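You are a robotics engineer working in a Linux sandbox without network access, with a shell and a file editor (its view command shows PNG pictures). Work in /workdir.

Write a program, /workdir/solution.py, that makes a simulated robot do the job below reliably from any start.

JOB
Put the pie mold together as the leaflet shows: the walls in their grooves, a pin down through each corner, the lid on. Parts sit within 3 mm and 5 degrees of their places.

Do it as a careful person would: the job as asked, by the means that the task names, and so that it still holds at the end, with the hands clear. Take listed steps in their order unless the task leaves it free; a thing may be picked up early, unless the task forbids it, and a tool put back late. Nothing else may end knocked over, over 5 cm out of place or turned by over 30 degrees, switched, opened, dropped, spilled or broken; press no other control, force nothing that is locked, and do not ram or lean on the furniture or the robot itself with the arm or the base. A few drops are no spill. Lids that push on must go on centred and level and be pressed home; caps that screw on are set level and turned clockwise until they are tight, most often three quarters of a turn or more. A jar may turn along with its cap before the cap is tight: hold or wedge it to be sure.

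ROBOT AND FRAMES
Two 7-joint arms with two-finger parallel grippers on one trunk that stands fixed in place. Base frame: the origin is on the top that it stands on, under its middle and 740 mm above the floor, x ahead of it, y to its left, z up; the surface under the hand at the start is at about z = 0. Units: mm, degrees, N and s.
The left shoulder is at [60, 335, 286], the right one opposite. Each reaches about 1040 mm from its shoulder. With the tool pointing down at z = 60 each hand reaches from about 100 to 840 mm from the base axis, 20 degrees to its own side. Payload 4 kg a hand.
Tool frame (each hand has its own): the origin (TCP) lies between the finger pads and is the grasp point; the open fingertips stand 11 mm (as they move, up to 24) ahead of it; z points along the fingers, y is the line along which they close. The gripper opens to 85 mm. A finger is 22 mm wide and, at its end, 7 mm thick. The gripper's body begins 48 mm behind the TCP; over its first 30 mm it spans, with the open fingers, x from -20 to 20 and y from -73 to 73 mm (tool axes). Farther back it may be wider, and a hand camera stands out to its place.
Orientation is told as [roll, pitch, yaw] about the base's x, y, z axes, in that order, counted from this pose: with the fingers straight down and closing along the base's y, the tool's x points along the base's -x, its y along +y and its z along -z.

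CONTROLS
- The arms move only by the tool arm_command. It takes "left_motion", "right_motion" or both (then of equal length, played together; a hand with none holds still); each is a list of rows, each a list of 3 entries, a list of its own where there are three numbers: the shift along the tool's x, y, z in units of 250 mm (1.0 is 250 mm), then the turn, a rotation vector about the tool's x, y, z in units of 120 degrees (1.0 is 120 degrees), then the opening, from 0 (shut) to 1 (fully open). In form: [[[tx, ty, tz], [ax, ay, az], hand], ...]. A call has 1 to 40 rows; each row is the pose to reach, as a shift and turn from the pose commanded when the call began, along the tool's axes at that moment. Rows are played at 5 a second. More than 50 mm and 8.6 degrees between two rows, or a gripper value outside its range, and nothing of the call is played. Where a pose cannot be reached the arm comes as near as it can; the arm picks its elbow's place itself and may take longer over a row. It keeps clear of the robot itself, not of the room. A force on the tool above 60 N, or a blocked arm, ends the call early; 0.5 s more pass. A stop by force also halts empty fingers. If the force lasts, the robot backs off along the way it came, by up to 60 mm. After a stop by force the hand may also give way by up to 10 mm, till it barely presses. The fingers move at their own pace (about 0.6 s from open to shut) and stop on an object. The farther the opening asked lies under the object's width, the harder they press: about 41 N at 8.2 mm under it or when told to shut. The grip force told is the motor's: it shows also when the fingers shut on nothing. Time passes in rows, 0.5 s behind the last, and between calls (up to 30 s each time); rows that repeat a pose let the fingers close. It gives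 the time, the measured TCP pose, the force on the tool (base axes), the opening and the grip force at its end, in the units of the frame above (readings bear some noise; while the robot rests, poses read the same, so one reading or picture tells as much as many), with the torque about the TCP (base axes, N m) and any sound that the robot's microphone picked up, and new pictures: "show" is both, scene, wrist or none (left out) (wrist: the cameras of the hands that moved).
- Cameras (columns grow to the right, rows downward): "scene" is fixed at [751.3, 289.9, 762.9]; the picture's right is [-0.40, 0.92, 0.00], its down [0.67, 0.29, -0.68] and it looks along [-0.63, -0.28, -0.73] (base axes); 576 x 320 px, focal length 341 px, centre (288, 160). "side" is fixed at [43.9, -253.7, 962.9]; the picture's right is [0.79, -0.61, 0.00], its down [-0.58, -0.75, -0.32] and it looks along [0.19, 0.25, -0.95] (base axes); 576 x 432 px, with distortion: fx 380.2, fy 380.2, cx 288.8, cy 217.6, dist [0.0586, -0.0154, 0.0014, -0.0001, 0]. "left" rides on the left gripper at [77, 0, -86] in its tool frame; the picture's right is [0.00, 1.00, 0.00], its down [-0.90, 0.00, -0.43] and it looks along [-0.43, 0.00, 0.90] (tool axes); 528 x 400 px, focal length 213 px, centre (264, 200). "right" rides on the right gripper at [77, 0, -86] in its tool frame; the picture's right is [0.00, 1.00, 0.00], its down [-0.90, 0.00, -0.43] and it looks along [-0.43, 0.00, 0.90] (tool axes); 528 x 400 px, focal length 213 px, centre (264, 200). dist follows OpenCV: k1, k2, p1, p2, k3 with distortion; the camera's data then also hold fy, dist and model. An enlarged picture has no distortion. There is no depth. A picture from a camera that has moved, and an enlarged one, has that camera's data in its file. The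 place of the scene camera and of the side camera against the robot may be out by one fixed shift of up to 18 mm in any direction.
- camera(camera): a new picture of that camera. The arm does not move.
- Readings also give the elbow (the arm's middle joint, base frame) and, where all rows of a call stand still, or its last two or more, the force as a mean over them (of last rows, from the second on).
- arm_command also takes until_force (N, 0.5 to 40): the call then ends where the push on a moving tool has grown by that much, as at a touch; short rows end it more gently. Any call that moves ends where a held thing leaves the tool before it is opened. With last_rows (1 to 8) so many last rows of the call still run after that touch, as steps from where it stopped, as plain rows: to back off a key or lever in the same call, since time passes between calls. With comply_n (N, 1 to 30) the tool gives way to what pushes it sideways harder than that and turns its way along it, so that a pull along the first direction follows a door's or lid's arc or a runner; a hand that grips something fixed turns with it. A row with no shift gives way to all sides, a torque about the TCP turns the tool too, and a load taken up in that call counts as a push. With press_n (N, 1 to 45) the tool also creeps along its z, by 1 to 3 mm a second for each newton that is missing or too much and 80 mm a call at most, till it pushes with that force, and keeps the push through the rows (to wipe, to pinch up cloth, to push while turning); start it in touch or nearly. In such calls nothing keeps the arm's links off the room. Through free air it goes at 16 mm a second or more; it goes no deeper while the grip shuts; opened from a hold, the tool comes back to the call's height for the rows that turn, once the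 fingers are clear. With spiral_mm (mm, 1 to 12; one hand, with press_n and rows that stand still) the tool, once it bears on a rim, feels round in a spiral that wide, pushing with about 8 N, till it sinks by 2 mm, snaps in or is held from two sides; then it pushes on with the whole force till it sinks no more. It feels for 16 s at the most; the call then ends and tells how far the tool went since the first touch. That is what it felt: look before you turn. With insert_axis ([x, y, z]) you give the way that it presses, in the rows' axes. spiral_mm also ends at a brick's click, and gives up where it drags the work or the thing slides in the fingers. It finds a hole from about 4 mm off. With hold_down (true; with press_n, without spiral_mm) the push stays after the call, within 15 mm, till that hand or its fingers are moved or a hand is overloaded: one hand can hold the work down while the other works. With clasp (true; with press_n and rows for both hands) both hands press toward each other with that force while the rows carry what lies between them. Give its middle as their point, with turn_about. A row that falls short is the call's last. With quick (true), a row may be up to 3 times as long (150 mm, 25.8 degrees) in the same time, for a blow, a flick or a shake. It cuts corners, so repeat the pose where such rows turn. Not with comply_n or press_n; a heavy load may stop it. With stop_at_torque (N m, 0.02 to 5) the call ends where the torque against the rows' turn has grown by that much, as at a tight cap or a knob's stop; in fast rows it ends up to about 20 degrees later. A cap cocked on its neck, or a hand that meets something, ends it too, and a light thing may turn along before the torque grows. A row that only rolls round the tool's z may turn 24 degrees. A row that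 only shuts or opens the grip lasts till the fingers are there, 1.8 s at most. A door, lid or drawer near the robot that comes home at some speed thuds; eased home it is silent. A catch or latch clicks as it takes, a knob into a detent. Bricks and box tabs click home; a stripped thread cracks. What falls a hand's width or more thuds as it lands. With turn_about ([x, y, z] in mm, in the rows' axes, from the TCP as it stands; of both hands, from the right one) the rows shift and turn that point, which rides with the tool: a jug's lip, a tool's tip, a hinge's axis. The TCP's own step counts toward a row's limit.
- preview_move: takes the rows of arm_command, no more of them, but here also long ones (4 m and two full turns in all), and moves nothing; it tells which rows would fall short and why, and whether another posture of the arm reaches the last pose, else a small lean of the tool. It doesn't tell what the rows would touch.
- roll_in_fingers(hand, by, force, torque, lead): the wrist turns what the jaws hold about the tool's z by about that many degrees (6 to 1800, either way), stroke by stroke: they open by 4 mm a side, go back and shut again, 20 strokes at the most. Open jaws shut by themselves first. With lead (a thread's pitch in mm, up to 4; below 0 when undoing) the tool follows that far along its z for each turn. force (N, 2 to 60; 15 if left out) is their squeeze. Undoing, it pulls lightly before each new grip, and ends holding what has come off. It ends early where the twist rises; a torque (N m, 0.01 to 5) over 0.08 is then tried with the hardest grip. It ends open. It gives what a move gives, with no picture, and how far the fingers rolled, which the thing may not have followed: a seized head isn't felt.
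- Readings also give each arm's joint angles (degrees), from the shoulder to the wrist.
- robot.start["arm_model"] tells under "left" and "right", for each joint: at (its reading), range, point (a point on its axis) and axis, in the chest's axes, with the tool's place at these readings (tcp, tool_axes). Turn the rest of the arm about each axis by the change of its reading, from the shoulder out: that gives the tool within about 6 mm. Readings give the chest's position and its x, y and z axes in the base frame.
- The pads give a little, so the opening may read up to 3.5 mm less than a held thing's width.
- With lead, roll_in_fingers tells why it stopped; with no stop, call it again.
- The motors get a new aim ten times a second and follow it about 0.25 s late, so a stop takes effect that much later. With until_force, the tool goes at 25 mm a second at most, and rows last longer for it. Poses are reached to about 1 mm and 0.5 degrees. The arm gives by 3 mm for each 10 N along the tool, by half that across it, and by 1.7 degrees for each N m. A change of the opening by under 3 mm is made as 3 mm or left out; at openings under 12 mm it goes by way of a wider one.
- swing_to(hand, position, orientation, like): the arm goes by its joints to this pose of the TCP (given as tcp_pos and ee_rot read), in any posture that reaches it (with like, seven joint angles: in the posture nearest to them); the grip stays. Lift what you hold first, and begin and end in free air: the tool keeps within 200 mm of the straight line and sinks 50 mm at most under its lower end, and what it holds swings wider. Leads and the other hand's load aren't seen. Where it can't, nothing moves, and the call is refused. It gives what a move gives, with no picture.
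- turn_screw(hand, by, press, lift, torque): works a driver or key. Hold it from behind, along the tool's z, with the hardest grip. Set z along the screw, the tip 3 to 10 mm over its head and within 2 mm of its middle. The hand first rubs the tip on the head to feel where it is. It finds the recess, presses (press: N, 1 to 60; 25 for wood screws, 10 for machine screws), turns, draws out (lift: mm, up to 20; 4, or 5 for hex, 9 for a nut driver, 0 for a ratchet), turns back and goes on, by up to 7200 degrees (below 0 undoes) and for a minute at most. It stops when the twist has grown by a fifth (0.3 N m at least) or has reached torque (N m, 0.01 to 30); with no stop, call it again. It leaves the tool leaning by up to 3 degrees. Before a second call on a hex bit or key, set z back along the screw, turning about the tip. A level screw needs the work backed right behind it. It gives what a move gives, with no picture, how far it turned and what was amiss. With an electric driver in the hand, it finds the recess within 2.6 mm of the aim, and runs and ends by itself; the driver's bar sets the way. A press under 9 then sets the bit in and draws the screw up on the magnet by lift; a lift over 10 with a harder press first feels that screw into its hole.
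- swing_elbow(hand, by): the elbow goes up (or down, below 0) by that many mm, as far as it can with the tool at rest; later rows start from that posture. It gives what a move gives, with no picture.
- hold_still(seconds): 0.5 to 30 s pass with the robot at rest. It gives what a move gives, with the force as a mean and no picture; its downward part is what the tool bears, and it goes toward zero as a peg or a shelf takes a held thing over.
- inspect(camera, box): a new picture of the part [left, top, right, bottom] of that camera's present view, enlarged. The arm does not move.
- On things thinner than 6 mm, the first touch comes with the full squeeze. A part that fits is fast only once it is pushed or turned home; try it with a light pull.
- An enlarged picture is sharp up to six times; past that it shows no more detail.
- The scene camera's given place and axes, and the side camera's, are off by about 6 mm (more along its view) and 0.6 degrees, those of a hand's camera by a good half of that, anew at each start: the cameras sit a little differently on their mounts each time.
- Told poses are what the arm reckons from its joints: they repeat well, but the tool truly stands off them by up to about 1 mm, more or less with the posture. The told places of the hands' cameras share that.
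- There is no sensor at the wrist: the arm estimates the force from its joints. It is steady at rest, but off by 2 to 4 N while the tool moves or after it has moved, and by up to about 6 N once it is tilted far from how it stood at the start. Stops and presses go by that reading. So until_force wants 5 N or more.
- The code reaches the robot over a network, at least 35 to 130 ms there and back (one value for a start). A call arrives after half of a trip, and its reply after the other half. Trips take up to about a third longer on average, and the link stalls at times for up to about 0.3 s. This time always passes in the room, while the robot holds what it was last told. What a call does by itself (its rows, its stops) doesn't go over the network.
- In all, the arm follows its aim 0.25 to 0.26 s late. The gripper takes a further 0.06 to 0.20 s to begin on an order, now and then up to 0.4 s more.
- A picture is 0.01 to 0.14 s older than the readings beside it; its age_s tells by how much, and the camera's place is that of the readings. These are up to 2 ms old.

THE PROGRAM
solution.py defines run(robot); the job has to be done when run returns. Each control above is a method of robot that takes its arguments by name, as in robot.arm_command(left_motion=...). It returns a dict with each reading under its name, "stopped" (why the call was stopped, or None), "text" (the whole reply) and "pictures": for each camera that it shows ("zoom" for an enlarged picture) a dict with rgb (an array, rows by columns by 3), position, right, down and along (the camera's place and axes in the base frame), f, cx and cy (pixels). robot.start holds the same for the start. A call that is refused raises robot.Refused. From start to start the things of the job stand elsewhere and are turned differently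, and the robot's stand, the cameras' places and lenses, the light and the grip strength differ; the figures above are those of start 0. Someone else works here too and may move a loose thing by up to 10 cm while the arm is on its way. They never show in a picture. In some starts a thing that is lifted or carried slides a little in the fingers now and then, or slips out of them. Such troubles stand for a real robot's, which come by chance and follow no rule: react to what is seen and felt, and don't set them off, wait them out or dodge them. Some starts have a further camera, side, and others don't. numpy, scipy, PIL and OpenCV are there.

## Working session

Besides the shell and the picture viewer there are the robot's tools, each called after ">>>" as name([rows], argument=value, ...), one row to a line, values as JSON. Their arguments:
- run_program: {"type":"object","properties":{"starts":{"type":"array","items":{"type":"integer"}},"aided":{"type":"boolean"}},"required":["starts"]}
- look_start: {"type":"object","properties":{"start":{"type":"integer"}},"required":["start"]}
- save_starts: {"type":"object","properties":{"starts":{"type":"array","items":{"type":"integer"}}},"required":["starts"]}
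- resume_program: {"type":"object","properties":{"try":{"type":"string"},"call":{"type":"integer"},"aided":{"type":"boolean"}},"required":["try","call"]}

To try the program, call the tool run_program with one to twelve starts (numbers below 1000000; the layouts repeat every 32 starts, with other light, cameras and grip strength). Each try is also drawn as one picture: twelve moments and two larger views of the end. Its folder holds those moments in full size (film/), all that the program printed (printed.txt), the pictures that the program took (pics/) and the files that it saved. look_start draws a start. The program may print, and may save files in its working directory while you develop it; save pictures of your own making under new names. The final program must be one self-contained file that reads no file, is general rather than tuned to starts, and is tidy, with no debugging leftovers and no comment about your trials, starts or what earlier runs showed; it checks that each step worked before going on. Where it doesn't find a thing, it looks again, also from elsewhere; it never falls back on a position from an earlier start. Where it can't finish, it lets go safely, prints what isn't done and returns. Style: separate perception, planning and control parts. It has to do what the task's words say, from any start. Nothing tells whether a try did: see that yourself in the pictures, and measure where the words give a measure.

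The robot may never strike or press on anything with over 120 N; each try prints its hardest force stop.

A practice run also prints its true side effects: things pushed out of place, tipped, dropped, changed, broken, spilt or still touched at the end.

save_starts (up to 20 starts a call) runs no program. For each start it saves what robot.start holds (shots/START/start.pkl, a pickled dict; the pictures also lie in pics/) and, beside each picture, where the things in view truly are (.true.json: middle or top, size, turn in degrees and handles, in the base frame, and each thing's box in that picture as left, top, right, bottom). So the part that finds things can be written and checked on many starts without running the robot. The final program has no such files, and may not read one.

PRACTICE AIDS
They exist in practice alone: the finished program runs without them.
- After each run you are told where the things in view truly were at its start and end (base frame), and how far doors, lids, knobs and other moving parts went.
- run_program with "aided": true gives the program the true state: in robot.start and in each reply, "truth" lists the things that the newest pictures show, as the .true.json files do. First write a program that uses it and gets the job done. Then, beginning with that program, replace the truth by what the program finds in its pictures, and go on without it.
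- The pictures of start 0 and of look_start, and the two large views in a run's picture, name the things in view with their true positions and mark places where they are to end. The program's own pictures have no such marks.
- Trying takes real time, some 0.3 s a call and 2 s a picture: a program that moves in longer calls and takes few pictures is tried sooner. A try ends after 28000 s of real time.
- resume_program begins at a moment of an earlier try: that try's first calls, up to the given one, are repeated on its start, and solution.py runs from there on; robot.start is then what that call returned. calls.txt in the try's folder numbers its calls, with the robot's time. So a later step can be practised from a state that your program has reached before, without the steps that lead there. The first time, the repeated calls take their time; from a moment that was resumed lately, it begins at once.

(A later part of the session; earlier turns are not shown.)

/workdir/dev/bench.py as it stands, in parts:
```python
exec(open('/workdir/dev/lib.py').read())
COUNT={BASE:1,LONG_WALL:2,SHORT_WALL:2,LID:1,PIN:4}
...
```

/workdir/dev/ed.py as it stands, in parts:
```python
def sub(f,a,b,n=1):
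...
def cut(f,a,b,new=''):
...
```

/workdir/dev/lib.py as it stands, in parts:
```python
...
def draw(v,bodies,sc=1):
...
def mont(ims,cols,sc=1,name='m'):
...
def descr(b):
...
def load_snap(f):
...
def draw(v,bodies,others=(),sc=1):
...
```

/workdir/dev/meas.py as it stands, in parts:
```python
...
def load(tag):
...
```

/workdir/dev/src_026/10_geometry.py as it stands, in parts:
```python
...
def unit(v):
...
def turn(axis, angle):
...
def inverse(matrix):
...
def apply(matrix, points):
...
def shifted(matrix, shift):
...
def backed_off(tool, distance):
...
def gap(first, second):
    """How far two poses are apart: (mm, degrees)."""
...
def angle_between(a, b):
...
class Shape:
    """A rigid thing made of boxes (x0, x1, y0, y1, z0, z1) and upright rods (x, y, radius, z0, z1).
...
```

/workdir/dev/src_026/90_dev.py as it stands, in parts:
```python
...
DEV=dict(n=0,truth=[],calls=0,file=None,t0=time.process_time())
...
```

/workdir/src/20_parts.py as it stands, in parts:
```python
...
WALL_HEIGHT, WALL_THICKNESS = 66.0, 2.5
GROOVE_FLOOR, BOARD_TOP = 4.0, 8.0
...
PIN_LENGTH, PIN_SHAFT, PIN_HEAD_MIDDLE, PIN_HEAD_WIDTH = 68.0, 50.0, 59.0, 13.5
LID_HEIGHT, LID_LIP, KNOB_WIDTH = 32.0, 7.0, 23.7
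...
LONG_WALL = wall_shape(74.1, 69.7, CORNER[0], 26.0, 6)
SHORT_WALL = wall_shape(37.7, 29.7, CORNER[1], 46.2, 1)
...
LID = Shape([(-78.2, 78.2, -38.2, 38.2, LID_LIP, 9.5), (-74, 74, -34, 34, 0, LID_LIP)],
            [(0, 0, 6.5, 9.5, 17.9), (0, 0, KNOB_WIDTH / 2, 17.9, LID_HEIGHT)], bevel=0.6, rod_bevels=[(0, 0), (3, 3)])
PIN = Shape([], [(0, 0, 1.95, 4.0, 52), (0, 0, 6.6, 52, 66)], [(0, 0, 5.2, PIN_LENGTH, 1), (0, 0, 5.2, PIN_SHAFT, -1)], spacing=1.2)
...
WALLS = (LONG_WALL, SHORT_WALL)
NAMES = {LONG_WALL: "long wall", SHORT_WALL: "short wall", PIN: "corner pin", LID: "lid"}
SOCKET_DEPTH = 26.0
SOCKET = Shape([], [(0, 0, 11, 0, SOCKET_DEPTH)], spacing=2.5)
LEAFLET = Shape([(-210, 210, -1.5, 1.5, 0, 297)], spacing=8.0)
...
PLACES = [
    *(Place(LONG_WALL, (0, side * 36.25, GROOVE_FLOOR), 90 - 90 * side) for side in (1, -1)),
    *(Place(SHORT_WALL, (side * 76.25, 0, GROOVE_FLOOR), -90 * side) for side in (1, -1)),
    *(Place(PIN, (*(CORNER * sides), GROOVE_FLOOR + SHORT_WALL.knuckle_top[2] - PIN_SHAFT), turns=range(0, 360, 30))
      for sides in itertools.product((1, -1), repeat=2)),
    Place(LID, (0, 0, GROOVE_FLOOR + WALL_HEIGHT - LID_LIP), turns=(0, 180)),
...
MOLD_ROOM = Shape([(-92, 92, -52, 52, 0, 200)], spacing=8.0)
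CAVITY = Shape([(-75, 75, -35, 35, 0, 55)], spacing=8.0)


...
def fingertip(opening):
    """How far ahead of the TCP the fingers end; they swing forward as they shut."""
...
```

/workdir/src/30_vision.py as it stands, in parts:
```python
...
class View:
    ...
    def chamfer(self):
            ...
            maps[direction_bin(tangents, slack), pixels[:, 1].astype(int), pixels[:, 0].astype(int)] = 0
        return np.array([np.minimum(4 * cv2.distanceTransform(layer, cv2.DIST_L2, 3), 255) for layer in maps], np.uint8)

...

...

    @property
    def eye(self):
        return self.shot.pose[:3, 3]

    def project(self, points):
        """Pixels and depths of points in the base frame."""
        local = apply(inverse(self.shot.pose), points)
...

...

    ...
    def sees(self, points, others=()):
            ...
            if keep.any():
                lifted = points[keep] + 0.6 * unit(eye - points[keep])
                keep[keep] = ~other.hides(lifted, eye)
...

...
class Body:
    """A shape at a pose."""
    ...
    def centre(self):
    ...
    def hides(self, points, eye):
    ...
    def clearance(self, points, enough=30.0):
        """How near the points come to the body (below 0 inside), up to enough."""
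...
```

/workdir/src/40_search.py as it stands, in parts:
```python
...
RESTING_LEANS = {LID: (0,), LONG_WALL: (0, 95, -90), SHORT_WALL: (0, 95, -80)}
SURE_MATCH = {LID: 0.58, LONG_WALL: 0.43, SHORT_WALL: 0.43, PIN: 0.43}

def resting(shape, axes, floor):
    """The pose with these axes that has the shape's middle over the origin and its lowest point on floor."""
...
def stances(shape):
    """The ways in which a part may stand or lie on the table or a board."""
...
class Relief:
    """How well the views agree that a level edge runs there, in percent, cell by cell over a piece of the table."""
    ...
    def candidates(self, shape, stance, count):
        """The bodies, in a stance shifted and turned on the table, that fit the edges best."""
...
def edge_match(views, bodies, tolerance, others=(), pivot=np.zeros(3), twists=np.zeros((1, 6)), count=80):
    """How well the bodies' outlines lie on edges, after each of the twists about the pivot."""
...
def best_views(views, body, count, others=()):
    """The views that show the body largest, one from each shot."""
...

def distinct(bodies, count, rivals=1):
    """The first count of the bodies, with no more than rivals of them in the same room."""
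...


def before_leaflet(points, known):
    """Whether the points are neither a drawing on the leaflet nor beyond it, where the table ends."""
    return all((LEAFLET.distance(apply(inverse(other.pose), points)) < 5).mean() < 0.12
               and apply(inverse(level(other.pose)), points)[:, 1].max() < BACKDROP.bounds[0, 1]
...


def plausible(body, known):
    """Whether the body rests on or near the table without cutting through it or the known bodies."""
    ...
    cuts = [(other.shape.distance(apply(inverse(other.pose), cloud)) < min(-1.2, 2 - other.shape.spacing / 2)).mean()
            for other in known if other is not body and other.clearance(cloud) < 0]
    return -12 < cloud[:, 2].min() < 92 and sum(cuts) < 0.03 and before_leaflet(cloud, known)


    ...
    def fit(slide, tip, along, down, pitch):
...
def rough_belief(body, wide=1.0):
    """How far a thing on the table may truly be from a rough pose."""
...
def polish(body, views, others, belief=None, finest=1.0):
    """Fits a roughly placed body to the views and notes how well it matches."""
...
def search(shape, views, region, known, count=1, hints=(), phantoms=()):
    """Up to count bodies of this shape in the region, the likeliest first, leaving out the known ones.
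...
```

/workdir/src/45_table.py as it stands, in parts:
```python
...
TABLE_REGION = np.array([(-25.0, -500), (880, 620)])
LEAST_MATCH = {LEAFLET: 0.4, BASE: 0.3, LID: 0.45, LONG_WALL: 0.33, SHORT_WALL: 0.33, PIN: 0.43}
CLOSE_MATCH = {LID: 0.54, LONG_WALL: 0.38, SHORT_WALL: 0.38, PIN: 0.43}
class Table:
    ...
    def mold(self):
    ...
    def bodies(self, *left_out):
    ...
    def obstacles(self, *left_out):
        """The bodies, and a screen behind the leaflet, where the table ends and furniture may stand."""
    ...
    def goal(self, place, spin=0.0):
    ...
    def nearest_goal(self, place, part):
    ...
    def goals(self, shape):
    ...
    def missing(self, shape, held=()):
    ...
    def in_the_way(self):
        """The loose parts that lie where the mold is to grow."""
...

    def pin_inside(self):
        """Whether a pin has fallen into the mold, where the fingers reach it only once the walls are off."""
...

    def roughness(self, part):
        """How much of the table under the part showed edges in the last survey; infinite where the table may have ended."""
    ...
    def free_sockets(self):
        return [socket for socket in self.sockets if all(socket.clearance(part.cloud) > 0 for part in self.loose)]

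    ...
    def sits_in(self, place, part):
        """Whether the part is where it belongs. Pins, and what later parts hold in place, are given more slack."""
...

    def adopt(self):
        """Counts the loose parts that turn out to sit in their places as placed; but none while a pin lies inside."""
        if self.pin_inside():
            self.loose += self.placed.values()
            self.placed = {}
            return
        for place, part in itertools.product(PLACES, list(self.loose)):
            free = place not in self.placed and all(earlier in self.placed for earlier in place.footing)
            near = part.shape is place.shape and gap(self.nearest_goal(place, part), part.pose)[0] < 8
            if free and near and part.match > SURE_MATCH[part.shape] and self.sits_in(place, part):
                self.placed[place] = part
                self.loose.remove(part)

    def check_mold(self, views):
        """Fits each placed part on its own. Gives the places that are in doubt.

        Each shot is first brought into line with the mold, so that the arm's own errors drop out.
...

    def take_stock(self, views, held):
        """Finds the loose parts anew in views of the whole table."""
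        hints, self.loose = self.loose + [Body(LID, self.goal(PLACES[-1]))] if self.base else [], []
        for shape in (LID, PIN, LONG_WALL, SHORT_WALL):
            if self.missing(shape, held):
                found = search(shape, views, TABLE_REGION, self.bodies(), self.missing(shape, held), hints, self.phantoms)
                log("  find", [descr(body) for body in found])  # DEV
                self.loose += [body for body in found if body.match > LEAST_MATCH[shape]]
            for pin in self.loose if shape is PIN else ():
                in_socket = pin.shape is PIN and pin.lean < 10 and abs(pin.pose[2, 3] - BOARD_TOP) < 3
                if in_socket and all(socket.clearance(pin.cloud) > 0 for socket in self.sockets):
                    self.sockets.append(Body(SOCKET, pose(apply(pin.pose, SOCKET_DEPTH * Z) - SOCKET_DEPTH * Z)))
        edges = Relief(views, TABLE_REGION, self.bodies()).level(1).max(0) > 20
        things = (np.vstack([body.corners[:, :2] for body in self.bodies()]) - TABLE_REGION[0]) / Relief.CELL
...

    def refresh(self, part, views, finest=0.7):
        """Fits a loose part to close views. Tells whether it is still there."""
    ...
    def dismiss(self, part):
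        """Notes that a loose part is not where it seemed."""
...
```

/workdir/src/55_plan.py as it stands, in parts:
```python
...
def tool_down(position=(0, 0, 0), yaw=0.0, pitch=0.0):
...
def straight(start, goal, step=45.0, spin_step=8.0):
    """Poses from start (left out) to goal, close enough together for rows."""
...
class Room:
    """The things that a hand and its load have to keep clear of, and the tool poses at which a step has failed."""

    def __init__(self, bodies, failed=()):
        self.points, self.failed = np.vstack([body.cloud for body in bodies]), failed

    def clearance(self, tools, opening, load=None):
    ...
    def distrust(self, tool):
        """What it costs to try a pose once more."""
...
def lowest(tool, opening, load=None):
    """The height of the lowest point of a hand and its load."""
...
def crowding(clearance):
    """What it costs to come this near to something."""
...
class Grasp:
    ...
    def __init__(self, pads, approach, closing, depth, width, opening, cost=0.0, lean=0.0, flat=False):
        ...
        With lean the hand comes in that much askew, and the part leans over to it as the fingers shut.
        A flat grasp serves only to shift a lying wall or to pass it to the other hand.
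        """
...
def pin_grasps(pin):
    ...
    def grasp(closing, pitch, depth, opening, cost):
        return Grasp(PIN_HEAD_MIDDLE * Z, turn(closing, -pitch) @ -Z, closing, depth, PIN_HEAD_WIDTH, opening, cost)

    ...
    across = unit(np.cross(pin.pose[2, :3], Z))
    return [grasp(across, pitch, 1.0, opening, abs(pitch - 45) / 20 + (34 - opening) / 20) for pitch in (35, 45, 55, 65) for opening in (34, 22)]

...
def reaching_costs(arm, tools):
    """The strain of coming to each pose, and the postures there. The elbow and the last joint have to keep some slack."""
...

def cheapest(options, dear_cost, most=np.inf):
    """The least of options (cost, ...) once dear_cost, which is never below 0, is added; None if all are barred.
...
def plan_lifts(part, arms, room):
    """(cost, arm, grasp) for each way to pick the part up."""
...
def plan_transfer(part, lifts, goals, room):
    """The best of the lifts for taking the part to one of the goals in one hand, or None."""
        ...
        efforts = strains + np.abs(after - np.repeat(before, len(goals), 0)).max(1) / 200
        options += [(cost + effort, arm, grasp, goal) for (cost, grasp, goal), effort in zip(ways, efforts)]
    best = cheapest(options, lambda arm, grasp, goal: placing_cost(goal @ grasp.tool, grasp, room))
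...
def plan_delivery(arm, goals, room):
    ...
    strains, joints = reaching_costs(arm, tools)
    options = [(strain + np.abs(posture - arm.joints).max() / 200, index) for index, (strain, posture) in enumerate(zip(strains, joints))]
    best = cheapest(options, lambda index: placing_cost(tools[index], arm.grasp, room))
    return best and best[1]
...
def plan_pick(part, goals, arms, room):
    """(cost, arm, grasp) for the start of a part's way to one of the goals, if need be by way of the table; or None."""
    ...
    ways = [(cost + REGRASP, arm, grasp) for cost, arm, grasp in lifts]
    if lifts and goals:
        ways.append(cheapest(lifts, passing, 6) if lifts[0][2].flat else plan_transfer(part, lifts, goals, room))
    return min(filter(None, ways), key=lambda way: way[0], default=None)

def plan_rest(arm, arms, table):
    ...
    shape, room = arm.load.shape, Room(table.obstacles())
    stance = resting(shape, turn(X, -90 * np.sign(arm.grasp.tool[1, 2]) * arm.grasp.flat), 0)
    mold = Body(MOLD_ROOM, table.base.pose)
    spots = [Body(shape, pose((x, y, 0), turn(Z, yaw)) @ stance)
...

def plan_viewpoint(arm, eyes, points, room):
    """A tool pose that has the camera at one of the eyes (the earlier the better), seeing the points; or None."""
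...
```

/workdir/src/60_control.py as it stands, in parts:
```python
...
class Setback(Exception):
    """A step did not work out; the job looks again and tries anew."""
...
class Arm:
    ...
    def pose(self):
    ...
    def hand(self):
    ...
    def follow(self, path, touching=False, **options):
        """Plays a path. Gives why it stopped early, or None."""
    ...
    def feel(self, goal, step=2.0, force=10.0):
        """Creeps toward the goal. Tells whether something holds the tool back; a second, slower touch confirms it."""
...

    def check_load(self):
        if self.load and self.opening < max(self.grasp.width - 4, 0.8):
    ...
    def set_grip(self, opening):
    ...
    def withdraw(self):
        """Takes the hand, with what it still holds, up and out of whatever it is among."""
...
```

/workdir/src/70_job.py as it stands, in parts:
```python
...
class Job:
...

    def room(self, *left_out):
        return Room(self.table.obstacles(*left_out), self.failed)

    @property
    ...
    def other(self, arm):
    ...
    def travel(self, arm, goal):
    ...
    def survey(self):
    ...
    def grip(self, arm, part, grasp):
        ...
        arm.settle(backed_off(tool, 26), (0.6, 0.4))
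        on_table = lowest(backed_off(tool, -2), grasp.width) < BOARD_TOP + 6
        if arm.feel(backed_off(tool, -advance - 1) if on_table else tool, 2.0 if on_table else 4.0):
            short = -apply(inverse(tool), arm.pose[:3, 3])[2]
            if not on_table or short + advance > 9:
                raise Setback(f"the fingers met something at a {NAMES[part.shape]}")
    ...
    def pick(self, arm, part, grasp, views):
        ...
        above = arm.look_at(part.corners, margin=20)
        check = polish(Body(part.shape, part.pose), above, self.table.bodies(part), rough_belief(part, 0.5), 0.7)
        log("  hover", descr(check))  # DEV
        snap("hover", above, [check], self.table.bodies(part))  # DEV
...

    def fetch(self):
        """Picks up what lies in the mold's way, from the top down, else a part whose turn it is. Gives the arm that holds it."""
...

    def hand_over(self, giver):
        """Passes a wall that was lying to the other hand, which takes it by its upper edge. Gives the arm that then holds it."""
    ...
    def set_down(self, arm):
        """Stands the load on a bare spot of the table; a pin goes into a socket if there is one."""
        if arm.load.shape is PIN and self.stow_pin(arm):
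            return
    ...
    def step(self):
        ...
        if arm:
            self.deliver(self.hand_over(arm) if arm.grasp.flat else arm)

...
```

```bash
cd /workdir; dev/L 134 | grep -E "^[0-9]+ (fit|set down|SETBACK|DROP|MOVED)" | cut -c1-120 | sed -n '7,45p'; echo; dev/L 135 | grep -E "^[0-9]+ (fit|set down|SETBACK|DROP|MOVED)" | cut -c1-120 | sed -n '1,60p'
```

```text
365 fit short 0.43 [141.1 -221.8 33.5] yaw=-43.0 lean=0.2 <[0.1 0.2 0.5] -0 t0> left 5.1
457 fit pin 0.68 [278.3 -79.1 42.1] yaw=0.2 lean=1.8 <[1.3 -0.1 0.1] 0 t2> left 4.5
479 DROP pin [19.98 21.54]
480 SETBACK let fall 
585 fit long 0.64 [222.3 83. 35.8] yaw=81.0 lean=0.9 <[-0.7 1. -1.2] 0 t0> left 1.6
604 set down at [374. 70. 0.] 89.99999999999999
615 fit long 0.64 [303.1 70.3 34.7] yaw=-99.2 lean=0.1 <[-0.9 0.3 -2.3] -0 t0> left 1.2
632 SETBACK a long wall is not where it seemed 
704 MOVED examine short [-1.88 7.78 0. 0. 0. -20.]
720 fit short 0.64 [280.2 185.4 12.6] yaw=-8.8 lean=78.2 <[-0.8 0.4 -0.4] -1 t78> right 27.4
720 MOVED examine short [-59.3 9.13 0. 0. 0. 8.]
739 SETBACK a short wall is not where it seemed 
827 fit short 0.73 [259.8 17.3 16.6] yaw=179.8 lean=90.8 <[-1.2 0.3 -0.4] -0 t91> left 30.6
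845 set down at [97. -130. 5.] 89.99999999999999
859 fit short 0.68 [280.3 185.3 12.2] yaw=-8.7 lean=77.9 <[-0.7 0.3 -0.8] -1 t78> right 28.6
883 set down at [117. 130. 14.] -90.00000000000003
894 fit long 0.48 [372. 69.9 33.6] yaw=88.6 lean=3.4 <[-1. -0.1 0.6] -0 t0> right 1.8
913 set down at [426. -150. 0.] -90.00000000000003
925 fit long 0.65 [332.6 71.9 9.4] yaw=-90.1 lean=89.1 <[-0.4 -0.1 -0.6] -0 t90> right 16.8
963 set down at [230. -286. 0.] 180.0
976 fit long 0.00 [230.5 -290.5 32.5] yaw=179.9 lean=0.3 <[-0.5 -0.5 -0.5] -0 t0> left 1.6
996 set down at [230. -286. 0.] 180.0
1006 fit long 0.00 [230. -290.2 27.1] yaw=179.8 lean=0.3 <[-1. -0.2 -5.9] -0 t0> left 1.6
1029 set down at [230. -286. 0.] 180.0
1039 fit long 0.00 [229.9 -291.4 30.7] yaw=-179.8 lean=0.3 <[-0.1 0.6 -2.3] 0 t0> left 1.6
1062 set down at [230. -286. 0.] 180.0
1072 fit long 0.00 [230. -289.7 27.4] yaw=-179.9 lean=0.1 <[0. -1.7 -5.6] -1 t0> left 1.6
1095 set down at [230. -286. 0.] 180.0
1105 fit long 0.00 [229.8 -290.4 31.8] yaw=-180.0 lean=0.2 <[-1.2 0.6 -1.2] 0 t0> left 1.6
1192 fit long 0.56 [229.7 -289.2 32.8] yaw=-179.9 lean=0.4 <[-0.3 -0.2 -0.2] 0 t0> left 1.7
1214 set down at [366. 90. 0.] -90.00000000000003
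1225 fit long 0.55 [430.8 -149.9 33.3] yaw=-90.1 lean=1.2 <[0.8 0.1 0.3] -0 t0> left 2.2
1247 set down at [406. 50. 0.] -90.00000000000003
1258 fit long 0.00 [370.2 89.8 34.7] yaw=-89.8 lean=0.1 <[-0.8 -0.2 1.7] -1 t0> left 2.9
1278 set down at [366. 90. 0.] -90.00000000000003
1289 fit long 0.00 [370.1 89.7 34.2] yaw=-90.0 lean=0.1 <[-0.9 -0.3 1.2] 0 t0> left 3.0
1309 set down at [366. 90. 0.] -90.00000000000003
1320 fit long 0.00 [370.1 90.6 33.] yaw=-89.9 lean=0.1 <[-0.9 -0.4 0.] 0 t0> left 3.3
1343 set down at [366. 90. 0.] -90.00000000000003

71 fit long 0.65 [330.5 184.4 33.2] yaw=-175.6 lean=0.1 <[0.5 0.4 0.2] 0 t0> left 2.6
136 fit long 0.50 [256.5 467.6 8.] yaw=9.9 lean=86.6 <[-1.5 -0.4 -2.] -0 t90> left 10.9
172 MOVED deliver base [40.78 -91.31 0. 0. 0. 0.]
172 set down at [154. 90. 0.] 89.99999999999999
187 fit pin 0.71 [211.8 -79.7 42.1] yaw=0.1 lean=1.2 <[0.8 -0.7 0.1] 0 t2> right 15.7
228 fit long 0.68 [315.5 -22.2 36.8] yaw=-105.7 lean=0.1 <[41.5 -91.2 -0.2] 0 t0> right 1.2
246 SETBACK a long wall is not where it seemed 
308 SETBACK no long wall is in reach 
370 fit long 0.50 [150. 89.6 35.3] yaw=90.1 lean=2.1 <[0. -0.4 2.3] 0 t0> right 2.2
382 MOVED pick long [-17.16 -13.77 0. 0. 0. 8.]
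386 SETBACK a long wall has moved 
449 fit long 0.52 [150.5 89.2 33.1] yaw=89.9 lean=1.0 <[0.5 -0.8 0.1] -0 t0> right 2.2
515 fit short 0.50 [180.2 -251.3 34.6] yaw=129.2 lean=1.2 <[0.2 -0.3 1.6] 0 t0> left 3.3
609 fit short 0.40 [269.9 -281.4 38.1] yaw=-71.4 lean=7.7 <[-0.1 -0.4 1.1] -0 t8> left 3.7
699 fit pin 0.79 [292.1 241. 42.1] yaw=-0.1 lean=1.8 <[1.1 0. 0.1] 0 t2> left 4.8
699 MOVED examine pin [-10.31 -9.48 0. 0. 0. -20.]
756 fit pin 0.80 [276.7 -79.3 42.] yaw=0.2 lean=0.7 <[0.7 -0.3 0.] 0 t2> left 5.0
815 fit pin 0.82 [212.2 -79.4 42.1] yaw=0.0 lean=2.1 <[1.2 -0.4 0.1] 0 t4> left 5.2
842 DROP pin [-23.07 -13.74]
843 SETBACK let fall 
914 fit long 0.63 [274.3 69.8 37.5] yaw=-105.6 lean=0.7 <[0.3 -0.2 0.5] 0 t0> left 1.4
936 set down at [346. 90. 0.] -90.00000000000003
948 fit long 0.64 [196.2 91.8 38.] yaw=74.3 lean=0.6 <[0.2 -0.2 1.] 0 t0> left 2.0
967 set down at [134. -90. 0.] 89.99999999999999
977 fit pin 0.74 [255.2 -12. 54.5] yaw=-45.8 lean=1.2 <[1.2 1. 0.5] 0 t0> left 23.0
994 SETBACK a corner pin is not where it seemed 
1111 fit short 0.61 [308.9 172.8 33.7] yaw=-1.3 lean=0.3 <[-0.1 0.8 0.7] -0 t0> right 16.0
1130 set down at [127. 113. 0.] -135.0
1142 fit short 0.61 [309.1 8.7 33.3] yaw=180.0 lean=0.2 <[-0.9 -0.3 0.3] -0 t0> right 15.9
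1162 set down at [127. 193. 0.] -135.0
1173 fit pin 0.75 [252.4 77.1 13.8] yaw=59.7 lean=88.4 <[-0.6 1.1 -0.2] 0 t90> left 26.7
1217 fit long 0.59 [130.3 -90.4 34.5] yaw=90.0 lean=0.5 <[0.3 -0.4 1.5] 0 t0> left 2.0
1284 SETBACK no long wall is in reach 
1406 fit short 0.64 [157.3 81.5 9.4] yaw=-136.7 lean=78.2 <[0.3 -0.5 -0.6] 0 t78> right 22.5
1424 set down at [97. -90. 14.] -90.00000000000003
1435 SETBACK no long wall is in reach 
1498 fit long 0.40 [363.9 84.7 92.9] yaw=-89.8 lean=19.5 <[13.9 -5.3 -47.1] 0 t0> left 2.4
1515 SETBACK a long wall is not where it seemed 
1601 SETBACK no long wall is in reach 
1663 fit long 0.40 [361. 83.6 95.1] yaw=-89.5 lean=14.3 <[11. -6.4 -44.9] 0 t0> left 2.4
1680 SETBACK a long wall is not where it seemed 
1766 SETBACK no long wall is in reach 
1852 SETBACK no long wall is in reach 
1914 fit long 0.39 [361. 85.4 95.4] yaw=-89.7 lean=14.1 <[11. -4.6 -44.6] 0 t0> left 2.4
1931 SETBACK a long wall is not where it seemed 
2018 SETBACK no long wall is in reach 
2080 fit long 0.46 [365.3 96.2 91.7] yaw=-89.8 lean=17.6 <[15.3 6.2 -48.3] 0 t0> left 2.4
2097 SETBACK a long wall is not where it seemed 
```

```bash
cd /workdir; dev/L 135 1000 1500 | grep -E "find \['long|refresh long" | cut -c1-200; ls runs/028_start135/*survey.pkl | tail -12 | tr '\n' ' '; cat > /tmp/a.py <<'E'
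exec(open('/workdir/dev/lib.py').read())
log=lambda *a:None
fs=sorted(glob.glob('/workdir/runs/028_start135/*survey.pkl'))
views,B,_,T=load_snap(fs[-2])
B=[b for b in B if not(b.shape is LONG_WALL and b.centre[0]>330)]
best=None
for yaw in (90,-90):
    w=Body(LONG_WALL,pose((350,90,0),turn(Z,yaw))@resting(LONG_WALL,np.eye(3),0));polish(w,views,B);print(descr(w),w.match,plausible(w,B))
    if best is None or w.match>best.match: best=w
w=best
R=Relief(views,TABLE_REGION,B)
for st in stances(LONG_WALL)[:2]:
    print([descr(c) for c in R.candidates(LONG_WALL,st,4)])
ims=[]
for v in best_views(views,w,6,[b for b in B if b is not w]):
    px,d=v.project(w.centre[None]);x,y=px[0].round().astype(int);r=int(130*v.focal/d[0])
    for im in (draw(v,[],[],2),draw(v,[w],B,2)):
        a=np.pad(im,((2*r,2*r),(2*r,2*r),(0,0)))[2*y:2*y+4*r,2*x:2*x+4*r];ims.append(cv2.resize(a,(300,300),interpolation=cv2.INTER_AREA))
    print(edge_match([v],[w],1.2,B)[0])
mont(ims,4)
E
python /tmp/a.py
```

```text
1048 find ['long 0.59 [130.3 -90.4 34.6] yaw=90.0 lean=0.5 <[0.3 -0.4 1.6] 0 t0>', 'long 0.15 [275.1 183.1 26.9] yaw=-0.0 lean=138.4 <[-54.9 -0.9 -6.1] 176 t0>']
1086 find ['long 0.59 [130.3 -90.4 34.5] yaw=90.0 lean=0.5 <[0.3 -0.4 1.5] 0 t0>', 'long 0.08 [212.5 325.1 42.] yaw=90.2 lean=150.5 <[-44.5 -142.9 -0.] 80 t89>']
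1227 refresh long 0.64 [130. -90. 33.5] yaw=90.2 lean=0.2 <[-0. -0. 0.5] 0 t0>
1339 find ['long 0.14 [301.9 38.4 15.8] yaw=89.2 lean=80.7 <[27.9 -31.6 -21.2] -165 t0>']
1380 find ['long 0.08 [411.8 305.6 34.9] yaw=89.6 lean=171.5 <[81.8 121.6 1.9] -94 t0>']
1490 find ['long 0.40 [363.9 84.7 92.9] yaw=-89.8 lean=19.5 <[13.9 -5.3 -47.1] 0 t0>']
runs/028_start135/025_survey.pkl runs/028_start135/066_survey.pkl runs/028_start135/079_survey.pkl runs/028_start135/100_survey.pkl runs/028_start135/104_survey.pkl runs/028_start135/109_survey.pkl runs/028_start135/111_survey.pkl runs/028_start135/116_survey.pkl runs/028_start135/119_survey.pkl runs/028_start135/121_survey.pkl runs/028_start135/126_survey.pkl runs/028_start135/128_survey.pkl long c=[341.3  89.5  33.5] yaw=90.0 tilt=0.4 0.39266985262547155 True
long c=[350.   89.2  33.6] yaw=-89.9 tilt=0.4 0.5228813669997996 False
['long c=[350.   88.   32.9] yaw=-90.4 tilt=0.0', 'long c=[341.   97.   32.9] yaw=91.2 tilt=0.0', 'long c=[350.   49.   32.9] yaw=-90.4 tilt=0.0', 'long c=[350.  124.   32.9] yaw=-90.4 tilt=0.0']
['long c=[350.   91.   40.9] yaw=-90.4 tilt=0.0', 'long c=[344.   97.   40.9] yaw=95.4 tilt=0.0', 'long c=[713.   -8.   40.9] yaw=91.2 tilt=0.0', 'long c=[722.   -5.   40.9] yaw=-86.3 tilt=0.0']
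0.48209475116719347
0.41563809609434993
0.4036798662028585
0.4716987117479046
0.47162214205694153
0.2514279776156866
```

View /workdir/dev/m.png

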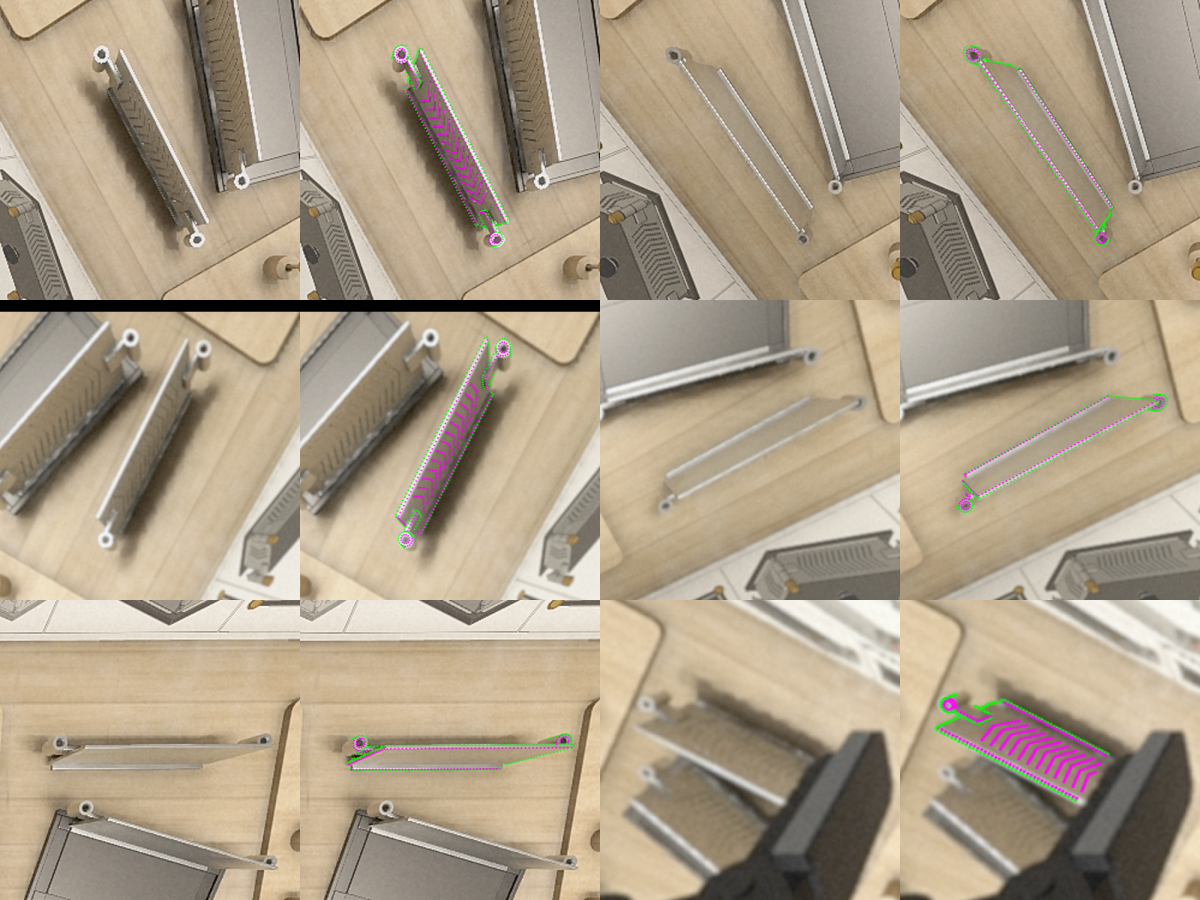

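```bash
cd /workdir; cat > /tmp/a.py <<'E'
exec(open('/workdir/dev/lib.py').read())
log=lambda *a:None
fs=sorted(glob.glob('/workdir/runs/028_start135/*survey.pkl'))
ex=pickle.load(open(fs[-2],'rb'))['extra']
w=Body(LONG_WALL,pose((350,89.2,0),turn(Z,-90))@resting(LONG_WALL,np.eye(3),0))
for n,p,m in ex['bodies']:
    b=Body(globals()[n],p);print(n,b.centre.round(),round(m,2),round(b.lean),round(b.clearance(w.cloud),1))
print(before_leaflet(w.cloud,[Body(globals()[n],p) for n,p,m in ex['bodies']]))
E
python /tmp/a.py; dev/L 135 170 260 | cut -c1-160 | head -40
```

```text
ARM_FOOT [  60. -330.  170.] 0.0 0 30.0
ARM_FOOT [ 60. 330. 170.] 0.0 0 30.0
TRUNK [  9.   0. 450.] 0.0 0 30.0
LEAFLET [523.  78. 133.] 0.75 30 30.0
EASEL [577.  79.  95.] 0.0 0 30.0
SOCKET [226. 240.  21.] 0.0 0 30.0
SOCKET [290. 241.  21.] 0.0 0 30.0
SOCKET [212. -80.  21.] 0.0 0 30.0
SOCKET [276. -80.  21.] 0.0 0 30.0
SOCKET [358. 175.  21.] 0.0 0 -8.3
SOCKET [355.   4.  21.] 0.0 0 -6.2
SOCKET [162. 220.  21.] 0.0 0 30.0
BASE [236.  80.   4.] 0.0 0 30.0
LONG_WALL [275.  70.  37.] 0.65 0 30.0
LID [ 370. -183.   25.] 0.68 1 30.0
PIN [288. 238.  42.] 0.86 2 30.0
PIN [226. 240.  42.] 0.79 1 30.0
PIN [164. 223.  51.] 0.77 7 30.0
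PIN [ 146. -135.    9.] 0.71 84 30.0
SHORT_WALL [130. 190.  35.] 0.57 1 30.0
SHORT_WALL [130. -90.   8.] 0.55 78 30.0
True
170 grip right 2.7 [-0.9 -0.1 0.3]
172 MOVED deliver base [40.78 -91.31 0. 0. 0. 0.]
172 set down at [154. 90. 0.] 89.99999999999999
180 load long 0.35 [149.7 90.5 137.7] yaw=90.0 lean=0.4 <[-0.3 0.5 -2.3] -0 t1> [0.8 0.1 3.1 -0. -0. 0.]
182 feel False [-0.1 0.1 -0.6] [0.7 0.5 0.4]
184 feel True [-0. 0.1 3.] [0.3 -0.7 0.9]
187 fit pin 0.71 [211.8 -79.7 42.1] yaw=0.1 lean=1.2 <[0.8 -0.7 0.1] 0 t2> right 15.7
196 refresh pin 0.75 [210.8 -79.3 42.1] yaw=0.0 lean=2.2 <[-0.2 -0.3 0.1] 0 t2>
200 hover pin 0.81 [210.4 -79.2 42.] yaw=-0.1 lean=2.2 <[-0.6 -0.2 -0.] 0 t2>
200 final pin 0.84 [210.5 -79.2 42.] yaw=-0.2 lean=2.3 <[-0.5 -0.2 0.] 0 t2>
203 feel False [-0. 0.6 -0.4] [0.1 0.4 -0.7]
205 grip right 13.7 [-0.4 0.4 -1.3]
207 load pin 0.60 [210.4 -78.6 42.] yaw=-0.3 lean=2.3 <[-0.6 0.4 0.] 0 t3> [-0.2 0. -0.1 -0.2 0.2 0.]
213 load pin 0.74 [211.5 -79.9 118.5] yaw=-29.7 lean=0.1 <[-0.5 0.1 0.5] 0 t0> [-0.2 0.1 -0.1 -0.3 0.2 0.]
213 point -0.9 -0.1 0.63 second 0.30
215 feel False [0.1 0.5 -0.] [0. -0.3 0.3]
218 bore [-2.4 0.2] 0.56
223 peck 0 [0.1 0. -0.] [0. -0.5 -0.4]
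225 feel True [0.1 0.3 3.5] [-1.1 0. 0.4]
228 fit long 0.68 [315.5 -22.2 36.8] yaw=-105.7 lean=0.1 <[41.5 -91.2 -0.2] 0 t0> right 1.2
238 refresh long 0.09 [310.4 -12.6 39.7] yaw=-105.7 lean=167.2 <[36.4 -81.6 2.7] 0 t0>
246 refresh long 0.07 [306.8 -16.4 36.6] yaw=-110.1 lean=166.8 <[32.8 -85.4 -0.4] -4 t0>
246 SETBACK a long wall is not where it seemed 
```

```bash
cd /workdir; cp -r src dev/src_028; cat > /tmp/e.py <<'E'
exec(open('/workdir/dev/ed.py').read())
# vision
sub('30_vision.py','np.minimum(4 * cv2.distanceTransform(layer, cv2.DIST_L2, 3), 255)','4 * np.minimum(cv2.distanceTransform(layer, cv2.DIST_L2, 3), 63)')
sub('30_vision.py','lifted = points[keep] + 0.6 * unit(eye - points[keep])','lifted = points[keep] + (10 if other.shape is LEAFLET else 0.6) * unit(eye - points[keep])')
# search
sub('40_search.py','PIN: 0.43}','PIN: 0.57}')
sub('40_search.py','< 5).mean() < 0.12','< 5).mean() < 0.2')
sub('40_search.py','for other in known if other is not body and other.clearance(cloud) < 0]','for other in known if other is not body and other.shape is not SOCKET and other.clearance(cloud) < 0]')
sub('40_search.py','''def distinct(bodies''','''def lies_on(upper, lower):
    """Whether one part would be in the way of lifting another. Of a pin, only the head counts."""
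    cloud = lower.cloud[(lower.shape.cloud[:, 2] > PIN_SHAFT) | (lower.shape is not PIN)]
    return upper is not lower and upper.hides(cloud + 2 * Z, lower.centre + 1e4 * Z).mean() > 0.025


def distinct(bodies''')
sub('20_parts.py','CAVITY = Shape([(-75, 75, -35, 35, 0, 55)], spacing=8.0)\n','')
# table
cut('45_table.py','    def pin_inside(self):','    def roughness','''    def wanted(self):
        """The loose parts to take next: those in the mold's way, else those whose turn it is; but first what lies on them."""
        parts = self.in_the_way() or [part for part in self.loose if part.shape is self.due]
        covers = [other for other in self.loose if any(lies_on(other, part) for part in parts)]
        return [part for part in parts if not any(lies_on(other, part) for other in covers)] or covers

''')
sub('45_table.py','if all(socket.clearance(part.cloud) > 0 for part in self.loose)]','if all(socket.clearance(part.cloud) > -4 for part in self.loose)]')
cut('45_table.py','    def adopt(self):','    def check_mold','''    def adopt(self):
        """Counts the loose parts on the base as placed, if all of them turn out to sit in their places."""
        parts, placed = self.in_the_way(), dict(self.placed)
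        for place, part in itertools.product(PLACES, parts):
            free = place not in placed and all(earlier in placed for earlier in place.footing)
            near = part.shape is place.shape and gap(self.nearest_goal(place, part), part.pose)[0] < 8
            if free and near and part.match > CLOSE_MATCH[part.shape] and self.sits_in(place, part):
                placed[place] = part
        if len(placed) == len(self.placed) + len(parts):
            self.placed, self.loose = placed, [part for part in self.loose if part not in parts]

    def give_up_places(self):
        """Counts all placed parts as loose, so that they are taken off again."""
        self.placed, self.loose = {}, [*self.loose, *self.placed.values()]

''')
cut('45_table.py','    def take_stock(self, views, held):','        edges = Relief(','''    def take_stock(self, views, held):
        """Finds the loose parts anew in views of the whole table, the sure ones first."""
        hints = [*self.loose, Body(LID, self.goal(PLACES[-1]))]
        self.sockets, self.loose = self.free_sockets(), []
        for least, shape in itertools.product((SURE_MATCH, LEAST_MATCH), (LID, PIN, LONG_WALL, SHORT_WALL)):
            if self.missing(shape, held):
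                found = search(shape, views, TABLE_REGION, self.bodies(), self.missing(shape, held), hints, self.phantoms)
                log("  find", [descr(body) for body in found])  # DEV
                self.loose += [body for body in found if body.match > least[shape]]
                self.note_sockets()
''')
sub('45_table.py','''    def refresh(self, part''','''    def note_sockets(self):
        """A pin that stands upright at a board's height stands in a socket."""
        self.sockets = self.free_sockets()
        for pin in self.loose:
            if pin.shape is PIN and pin.lean < 10 and abs(pin.pose[2, 3] - BOARD_TOP) < 3:
                self.sockets.append(Body(SOCKET, pose(apply(pin.pose, SOCKET_DEPTH * Z) - SOCKET_DEPTH * Z)))

    def refresh(self, part''')
sub('45_table.py','''        self.loose.remove(part)
        self.phantoms.append(part)''','''        self.sockets = self.free_sockets()
        self.loose.remove(part)
        self.note_sockets()
        self.phantoms.append(part)''')
sub('30_vision.py','''    @property
    def lean(self):''','''    @property
    def bottom(self):
        return self.cloud[:, 2].min()

    @property
    def lean(self):''')
# planning
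sub('55_plan.py','''    """The things that a hand and its load have to keep clear of, and the tool poses at which a step has failed."""

    def __init__(self, bodies, failed=()):
        self.points, self.failed = np.vstack([body.cloud for body in bodies]), failed
''','''    """The things above a floor that a hand and its load have to keep clear of, and the tool poses at which a step has failed."""

    def __init__(self, bodies, failed=(), floor=-np.inf):
        points = np.vstack([body.cloud for body in bodies])
        self.points, self.failed = points[points[:, 2] > floor], failed
''')
sub('55_plan.py','A flat grasp serves only to shift a lying wall or to pass it to the other hand.','A flat grasp serves only to lay a part down elsewhere or to pass it to the other hand.')
sub('55_plan.py','closing, depth, PIN_HEAD_WIDTH, opening, cost)','closing, depth, PIN_HEAD_WIDTH, opening, cost, flat=pitch > 75)')
sub('55_plan.py','''    return [grasp(across, pitch, 1.0, opening, abs(pitch - 45) / 20 + (34 - opening) / 20) for pitch in (35, 45, 55, 65) for opening in (34, 22)]''',
'''    return [grasp(across, pitch, 1.0 + 3 * (pitch > 75), opening, abs(pitch - 45) / 20 + (34 - opening) / 20)
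            for pitch in (35, 45, 55, 65, 90, 115) for opening in (34, 22)]''')
sub('55_plan.py','''def cheapest(options''','''def carrying_cost(part, goal):
    """A pin goes to a near corner rather than across the open mold."""
    return gap(part.pose, goal)[0] / 60 if part.shape is PIN else 0.0


def cheapest(options''')
sub('55_plan.py','options += [(cost + effort, arm, grasp, goal) for','options += [(cost + effort + carrying_cost(part, goal), arm, grasp, goal) for')
sub('55_plan.py','''    options = [(strain + np.abs(posture - arm.joints).max() / 200, index) for index, (strain, posture) in enumerate(zip(strains, joints))]
''','''    efforts = strains + np.abs(joints - arm.joints).max(1) / 200
    options = [(effort + carrying_cost(arm.carried, goal), index) for index, (effort, goal) in enumerate(zip(efforts, goals))]
''')
sub('55_plan.py','''    if lifts and goals:
        ways.append(cheapest(lifts, passing, 6) if lifts[0][2].flat else plan_transfer(part, lifts, goals, room))
''','''    if goals:
        ways.append(plan_transfer(part, [lift for lift in lifts if not lift[2].flat], goals, room))
        ways.append(cheapest([lift for lift in lifts if lift[2].flat and part.shape in WALLS], passing, 6))
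''')
sub('55_plan.py','''    stance = resting(shape, turn(X, -90 * np.sign(arm.grasp.tool[1, 2]) * arm.grasp.flat), 0)
''','''    underside = arm.grasp.tool[:3, 2] * [shape is PIN, 1, 0]
    stance = resting(shape, turn(np.cross(Z, underside), 90 * arm.grasp.flat), 0)
''')
sub('55_plan.py','''def plan_viewpoint(''','''def pressing_spots(part):
    """Points on top of a part that fingertips may press on without upsetting it."""
    if part.shape is LID:
        return apply(part.pose, [(x, 0, LID_LIP + 2.5) for x in (-45, 45)])
    if part.lean < 35:
        return []
    if part.shape is PIN:
        return apply(part.pose, [PIN_HEAD_MIDDLE * Z]) + PIN_HEAD_WIDTH / 2 * Z
    return apply(part.pose, [(0, 0, WALL_HEIGHT / 2 + offset) for offset in (0, -14, 14)])


def plan_drag(part, arms, room, table):
    """(cost, arm, tool, shift) for sliding a part, with shut fingers pressed on it, out of a tight spot; or None."""
    def clearance(shift):
        return Body(part.shape, shifted(part.pose, shift)).clearance(room.points)

    def cramped(arm, tool, shift):
        after = Body(part.shape, shifted(part.pose, shift))
        way = [tool, backed_off(tool, 45), backed_off(tool, 90), shifted(tool, shift / 2), shifted(tool, shift)]
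        cost = crowding(room.clearance(way, 0))
        return cost + 10 * (not plan_lifts(after, arms, room)) if np.isfinite(cost) else cost

    shifts = [length * turn(Z, bearing)[:, 0] for length in (25, 50) for bearing in range(0, 360, 30)]
    shifts = [shift for shift in shifts if min(clearance(share * shift) for share in (0.2, 0.4, 0.7, 1)) > min(clearance(0), 2) - 0.5]
    gains = [20 / (2 + max(clearance(shift), 0)) + 20 * table.roughness(Body(part.shape, shifted(part.pose, shift))) for shift in shifts]
    tools = [backed_off(tool_down(spot, yaw, pitch), fingertip(0))
             for spot in pressing_spots(part) for yaw in range(0, 360, 45) for pitch in (0, -15, 15)]
    options = []
    for arm in arms if tools else ():
        for strain, tool in zip(reaching_costs(arm, tools)[0], tools):
            effort = strain + room.distrust(tool) + angle_between(tool[:3, 2], -Z) / 10 + np.linalg.norm(tool[:2, 3] - part.centre[:2]) / 15
            options += [(effort + gain, arm, tool, shift) for gain, shift in zip(gains, shifts)]
    return cheapest(options, cramped, 12)


def plan_viewpoint(''')
# control
sub('60_control.py','''    def check_load(self):''','''    def wipe(self, shift, force=9.0):
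        """Moves level with the table while the fingertips press on what is under them."""
        self.aim = self.pose
        down = self.aim[:3, :3].T @ -Z
        self.follow(straight(self.aim, shifted(self.aim, shift), 3.0), touching=True, press_n=force, insert_axis=down.tolist())
        log("   wipe", self.pose[:3, 3], self.force, self.reading["text"][:200])  # DEV

    def check_load(self):''')
# job
sub('70_job.py','''    def room(self, *left_out):
        return Room(self.table.obstacles(*left_out), self.failed)
''','''    def room(self):
        return Room(self.table.obstacles(), self.failed)

    def room_round(self, part):
        """The room without a loose part, and without what it rests on, which the fingers feel for."""
        return Room(self.table.obstacles(part), self.failed, part.bottom + 2)
''')
sub('70_job.py','''        on_table = lowest(backed_off(tool, -2), grasp.width) < BOARD_TOP + 6
        if arm.feel(backed_off(tool, -advance - 1) if on_table else tool, 2.0 if on_table else 4.0):
            short = -apply(inverse(tool), arm.pose[:3, 3])[2]
            if not on_table or short + advance > 9:''','''        grazing = lowest(backed_off(tool, -2), grasp.width) < max(BOARD_TOP, part.bottom) + 6
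        if arm.feel(backed_off(tool, -advance - 1) if grazing else tool, 2.0 if grazing else 4.0):
            short = -apply(inverse(tool), arm.pose[:3, 3])[2]
            if not grazing or short + advance > 9:''')
sub('70_job.py','''        check = polish(Body(part.shape, part.pose), above, self.table.bodies(part), rough_belief(part, 0.5), 0.7)
''','''        guesses = [Body(part.shape, part.pose @ pose(along * X)) for along in (0, -10, 10)]
        check = max((polish(guess, above, self.table.bodies(part), rough_belief(guess, 0.5), 0.7) for guess in guesses), key=lambda fit: fit.match)
''')
cut('70_job.py','    def fetch(self):','    def hand_over','''    def drag(self, part, arm, tool, shift):
        """Slides a part by fingertips pressed on it."""
        log("drag", descr(part), arm.name, shift.round(), tool[:3, 3].round(), tool[:3, 2].round(2))  # DEV
        self.failed.append(tool)
        arm.set_grip(0)
        self.travel(arm, backed_off(tool, 95))
        if not arm.feel(backed_off(tool, 12), 5.0) and arm.feel(backed_off(tool, -12), 1.5, 8.0):
            arm.wipe(shift)
            part.pose = shifted(part.pose, shift)
        arm.withdraw()

    def loosen(self, parts):
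        """Makes room round one of the parts, none of which the fingers can take as it lies. Tells whether there was a way."""
        for part in parts:
            if not self.examine(self.arm_at_work, part):
                self.table.dismiss(part)
                raise Setback(f"a {NAMES[part.shape]} is not where it seemed")
            if plan_lifts(part, self.arms, self.room_round(part)):
                return True
            way = plan_drag(part, self.arms, self.room_round(part), self.table)
            if way:
                self.drag(part, *way[1:])
                return True
        trapped = self.table.placed and self.table.in_the_way()
        if trapped:
            self.table.give_up_places()
        return bool(trapped)

    def fetch(self):
        """Picks up a part that is wanted, from the top down. Gives the arm that holds it, or None if it only prepared for that."""
        table = self.table

        def plan(part):
            return plan_pick(part, table.goals(part.shape) if part.shape is table.due else [], self.arms, self.room_round(part))

        def reluctance(part):
            return 60 * max(SURE_MATCH[part.shape] - part.match, 0) - part.centre[2] * (part in table.in_the_way())

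        wanted = table.wanted()
        plans = [(way, part) for way, part in zip(map(plan, wanted), wanted) if way]
        if not plans:
            if not self.loosen(wanted):
                table.phantoms = table.phantoms + wanted if wanted else []
                raise Setback(f"no {NAMES[table.due]} is in reach")
            return None
        (cost, arm, _), part = min(plans, key=lambda option: option[0][0] + reluctance(option[1]))
        log("fit", descr(part), arm.name, "%.1f" % cost)  # DEV
        views = self.examine(arm, part)
        if not views:
            table.dismiss(part)
            raise Setback(f"a {NAMES[part.shape]} is not where it seemed")
        table.adopt()
        way = part in table.loose and plan(part)
        if not way:
            return None
        self.pick(way[1], part, way[2], views)
        return way[1]

''')
sub('70_job.py','if arm.load.shape is PIN and self.stow_pin(arm):','if arm.load.shape is PIN and not arm.grasp.flat and self.stow_pin(arm):')
sub('70_job.py','self.hand_over(arm) if arm.grasp.flat else arm','self.hand_over(arm) if arm.grasp.flat and arm.load.shape in WALLS else arm')
E
python /tmp/e.py; python dev/lint.py; grep -n "self.room(.\+)" src/*.py | grep -v "room())"
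```

```text
undefined set()
unused ['run', 'persistent_id', 'persistent_load']
attrs {'STOREY', '__dict__', 'CELL'}
```

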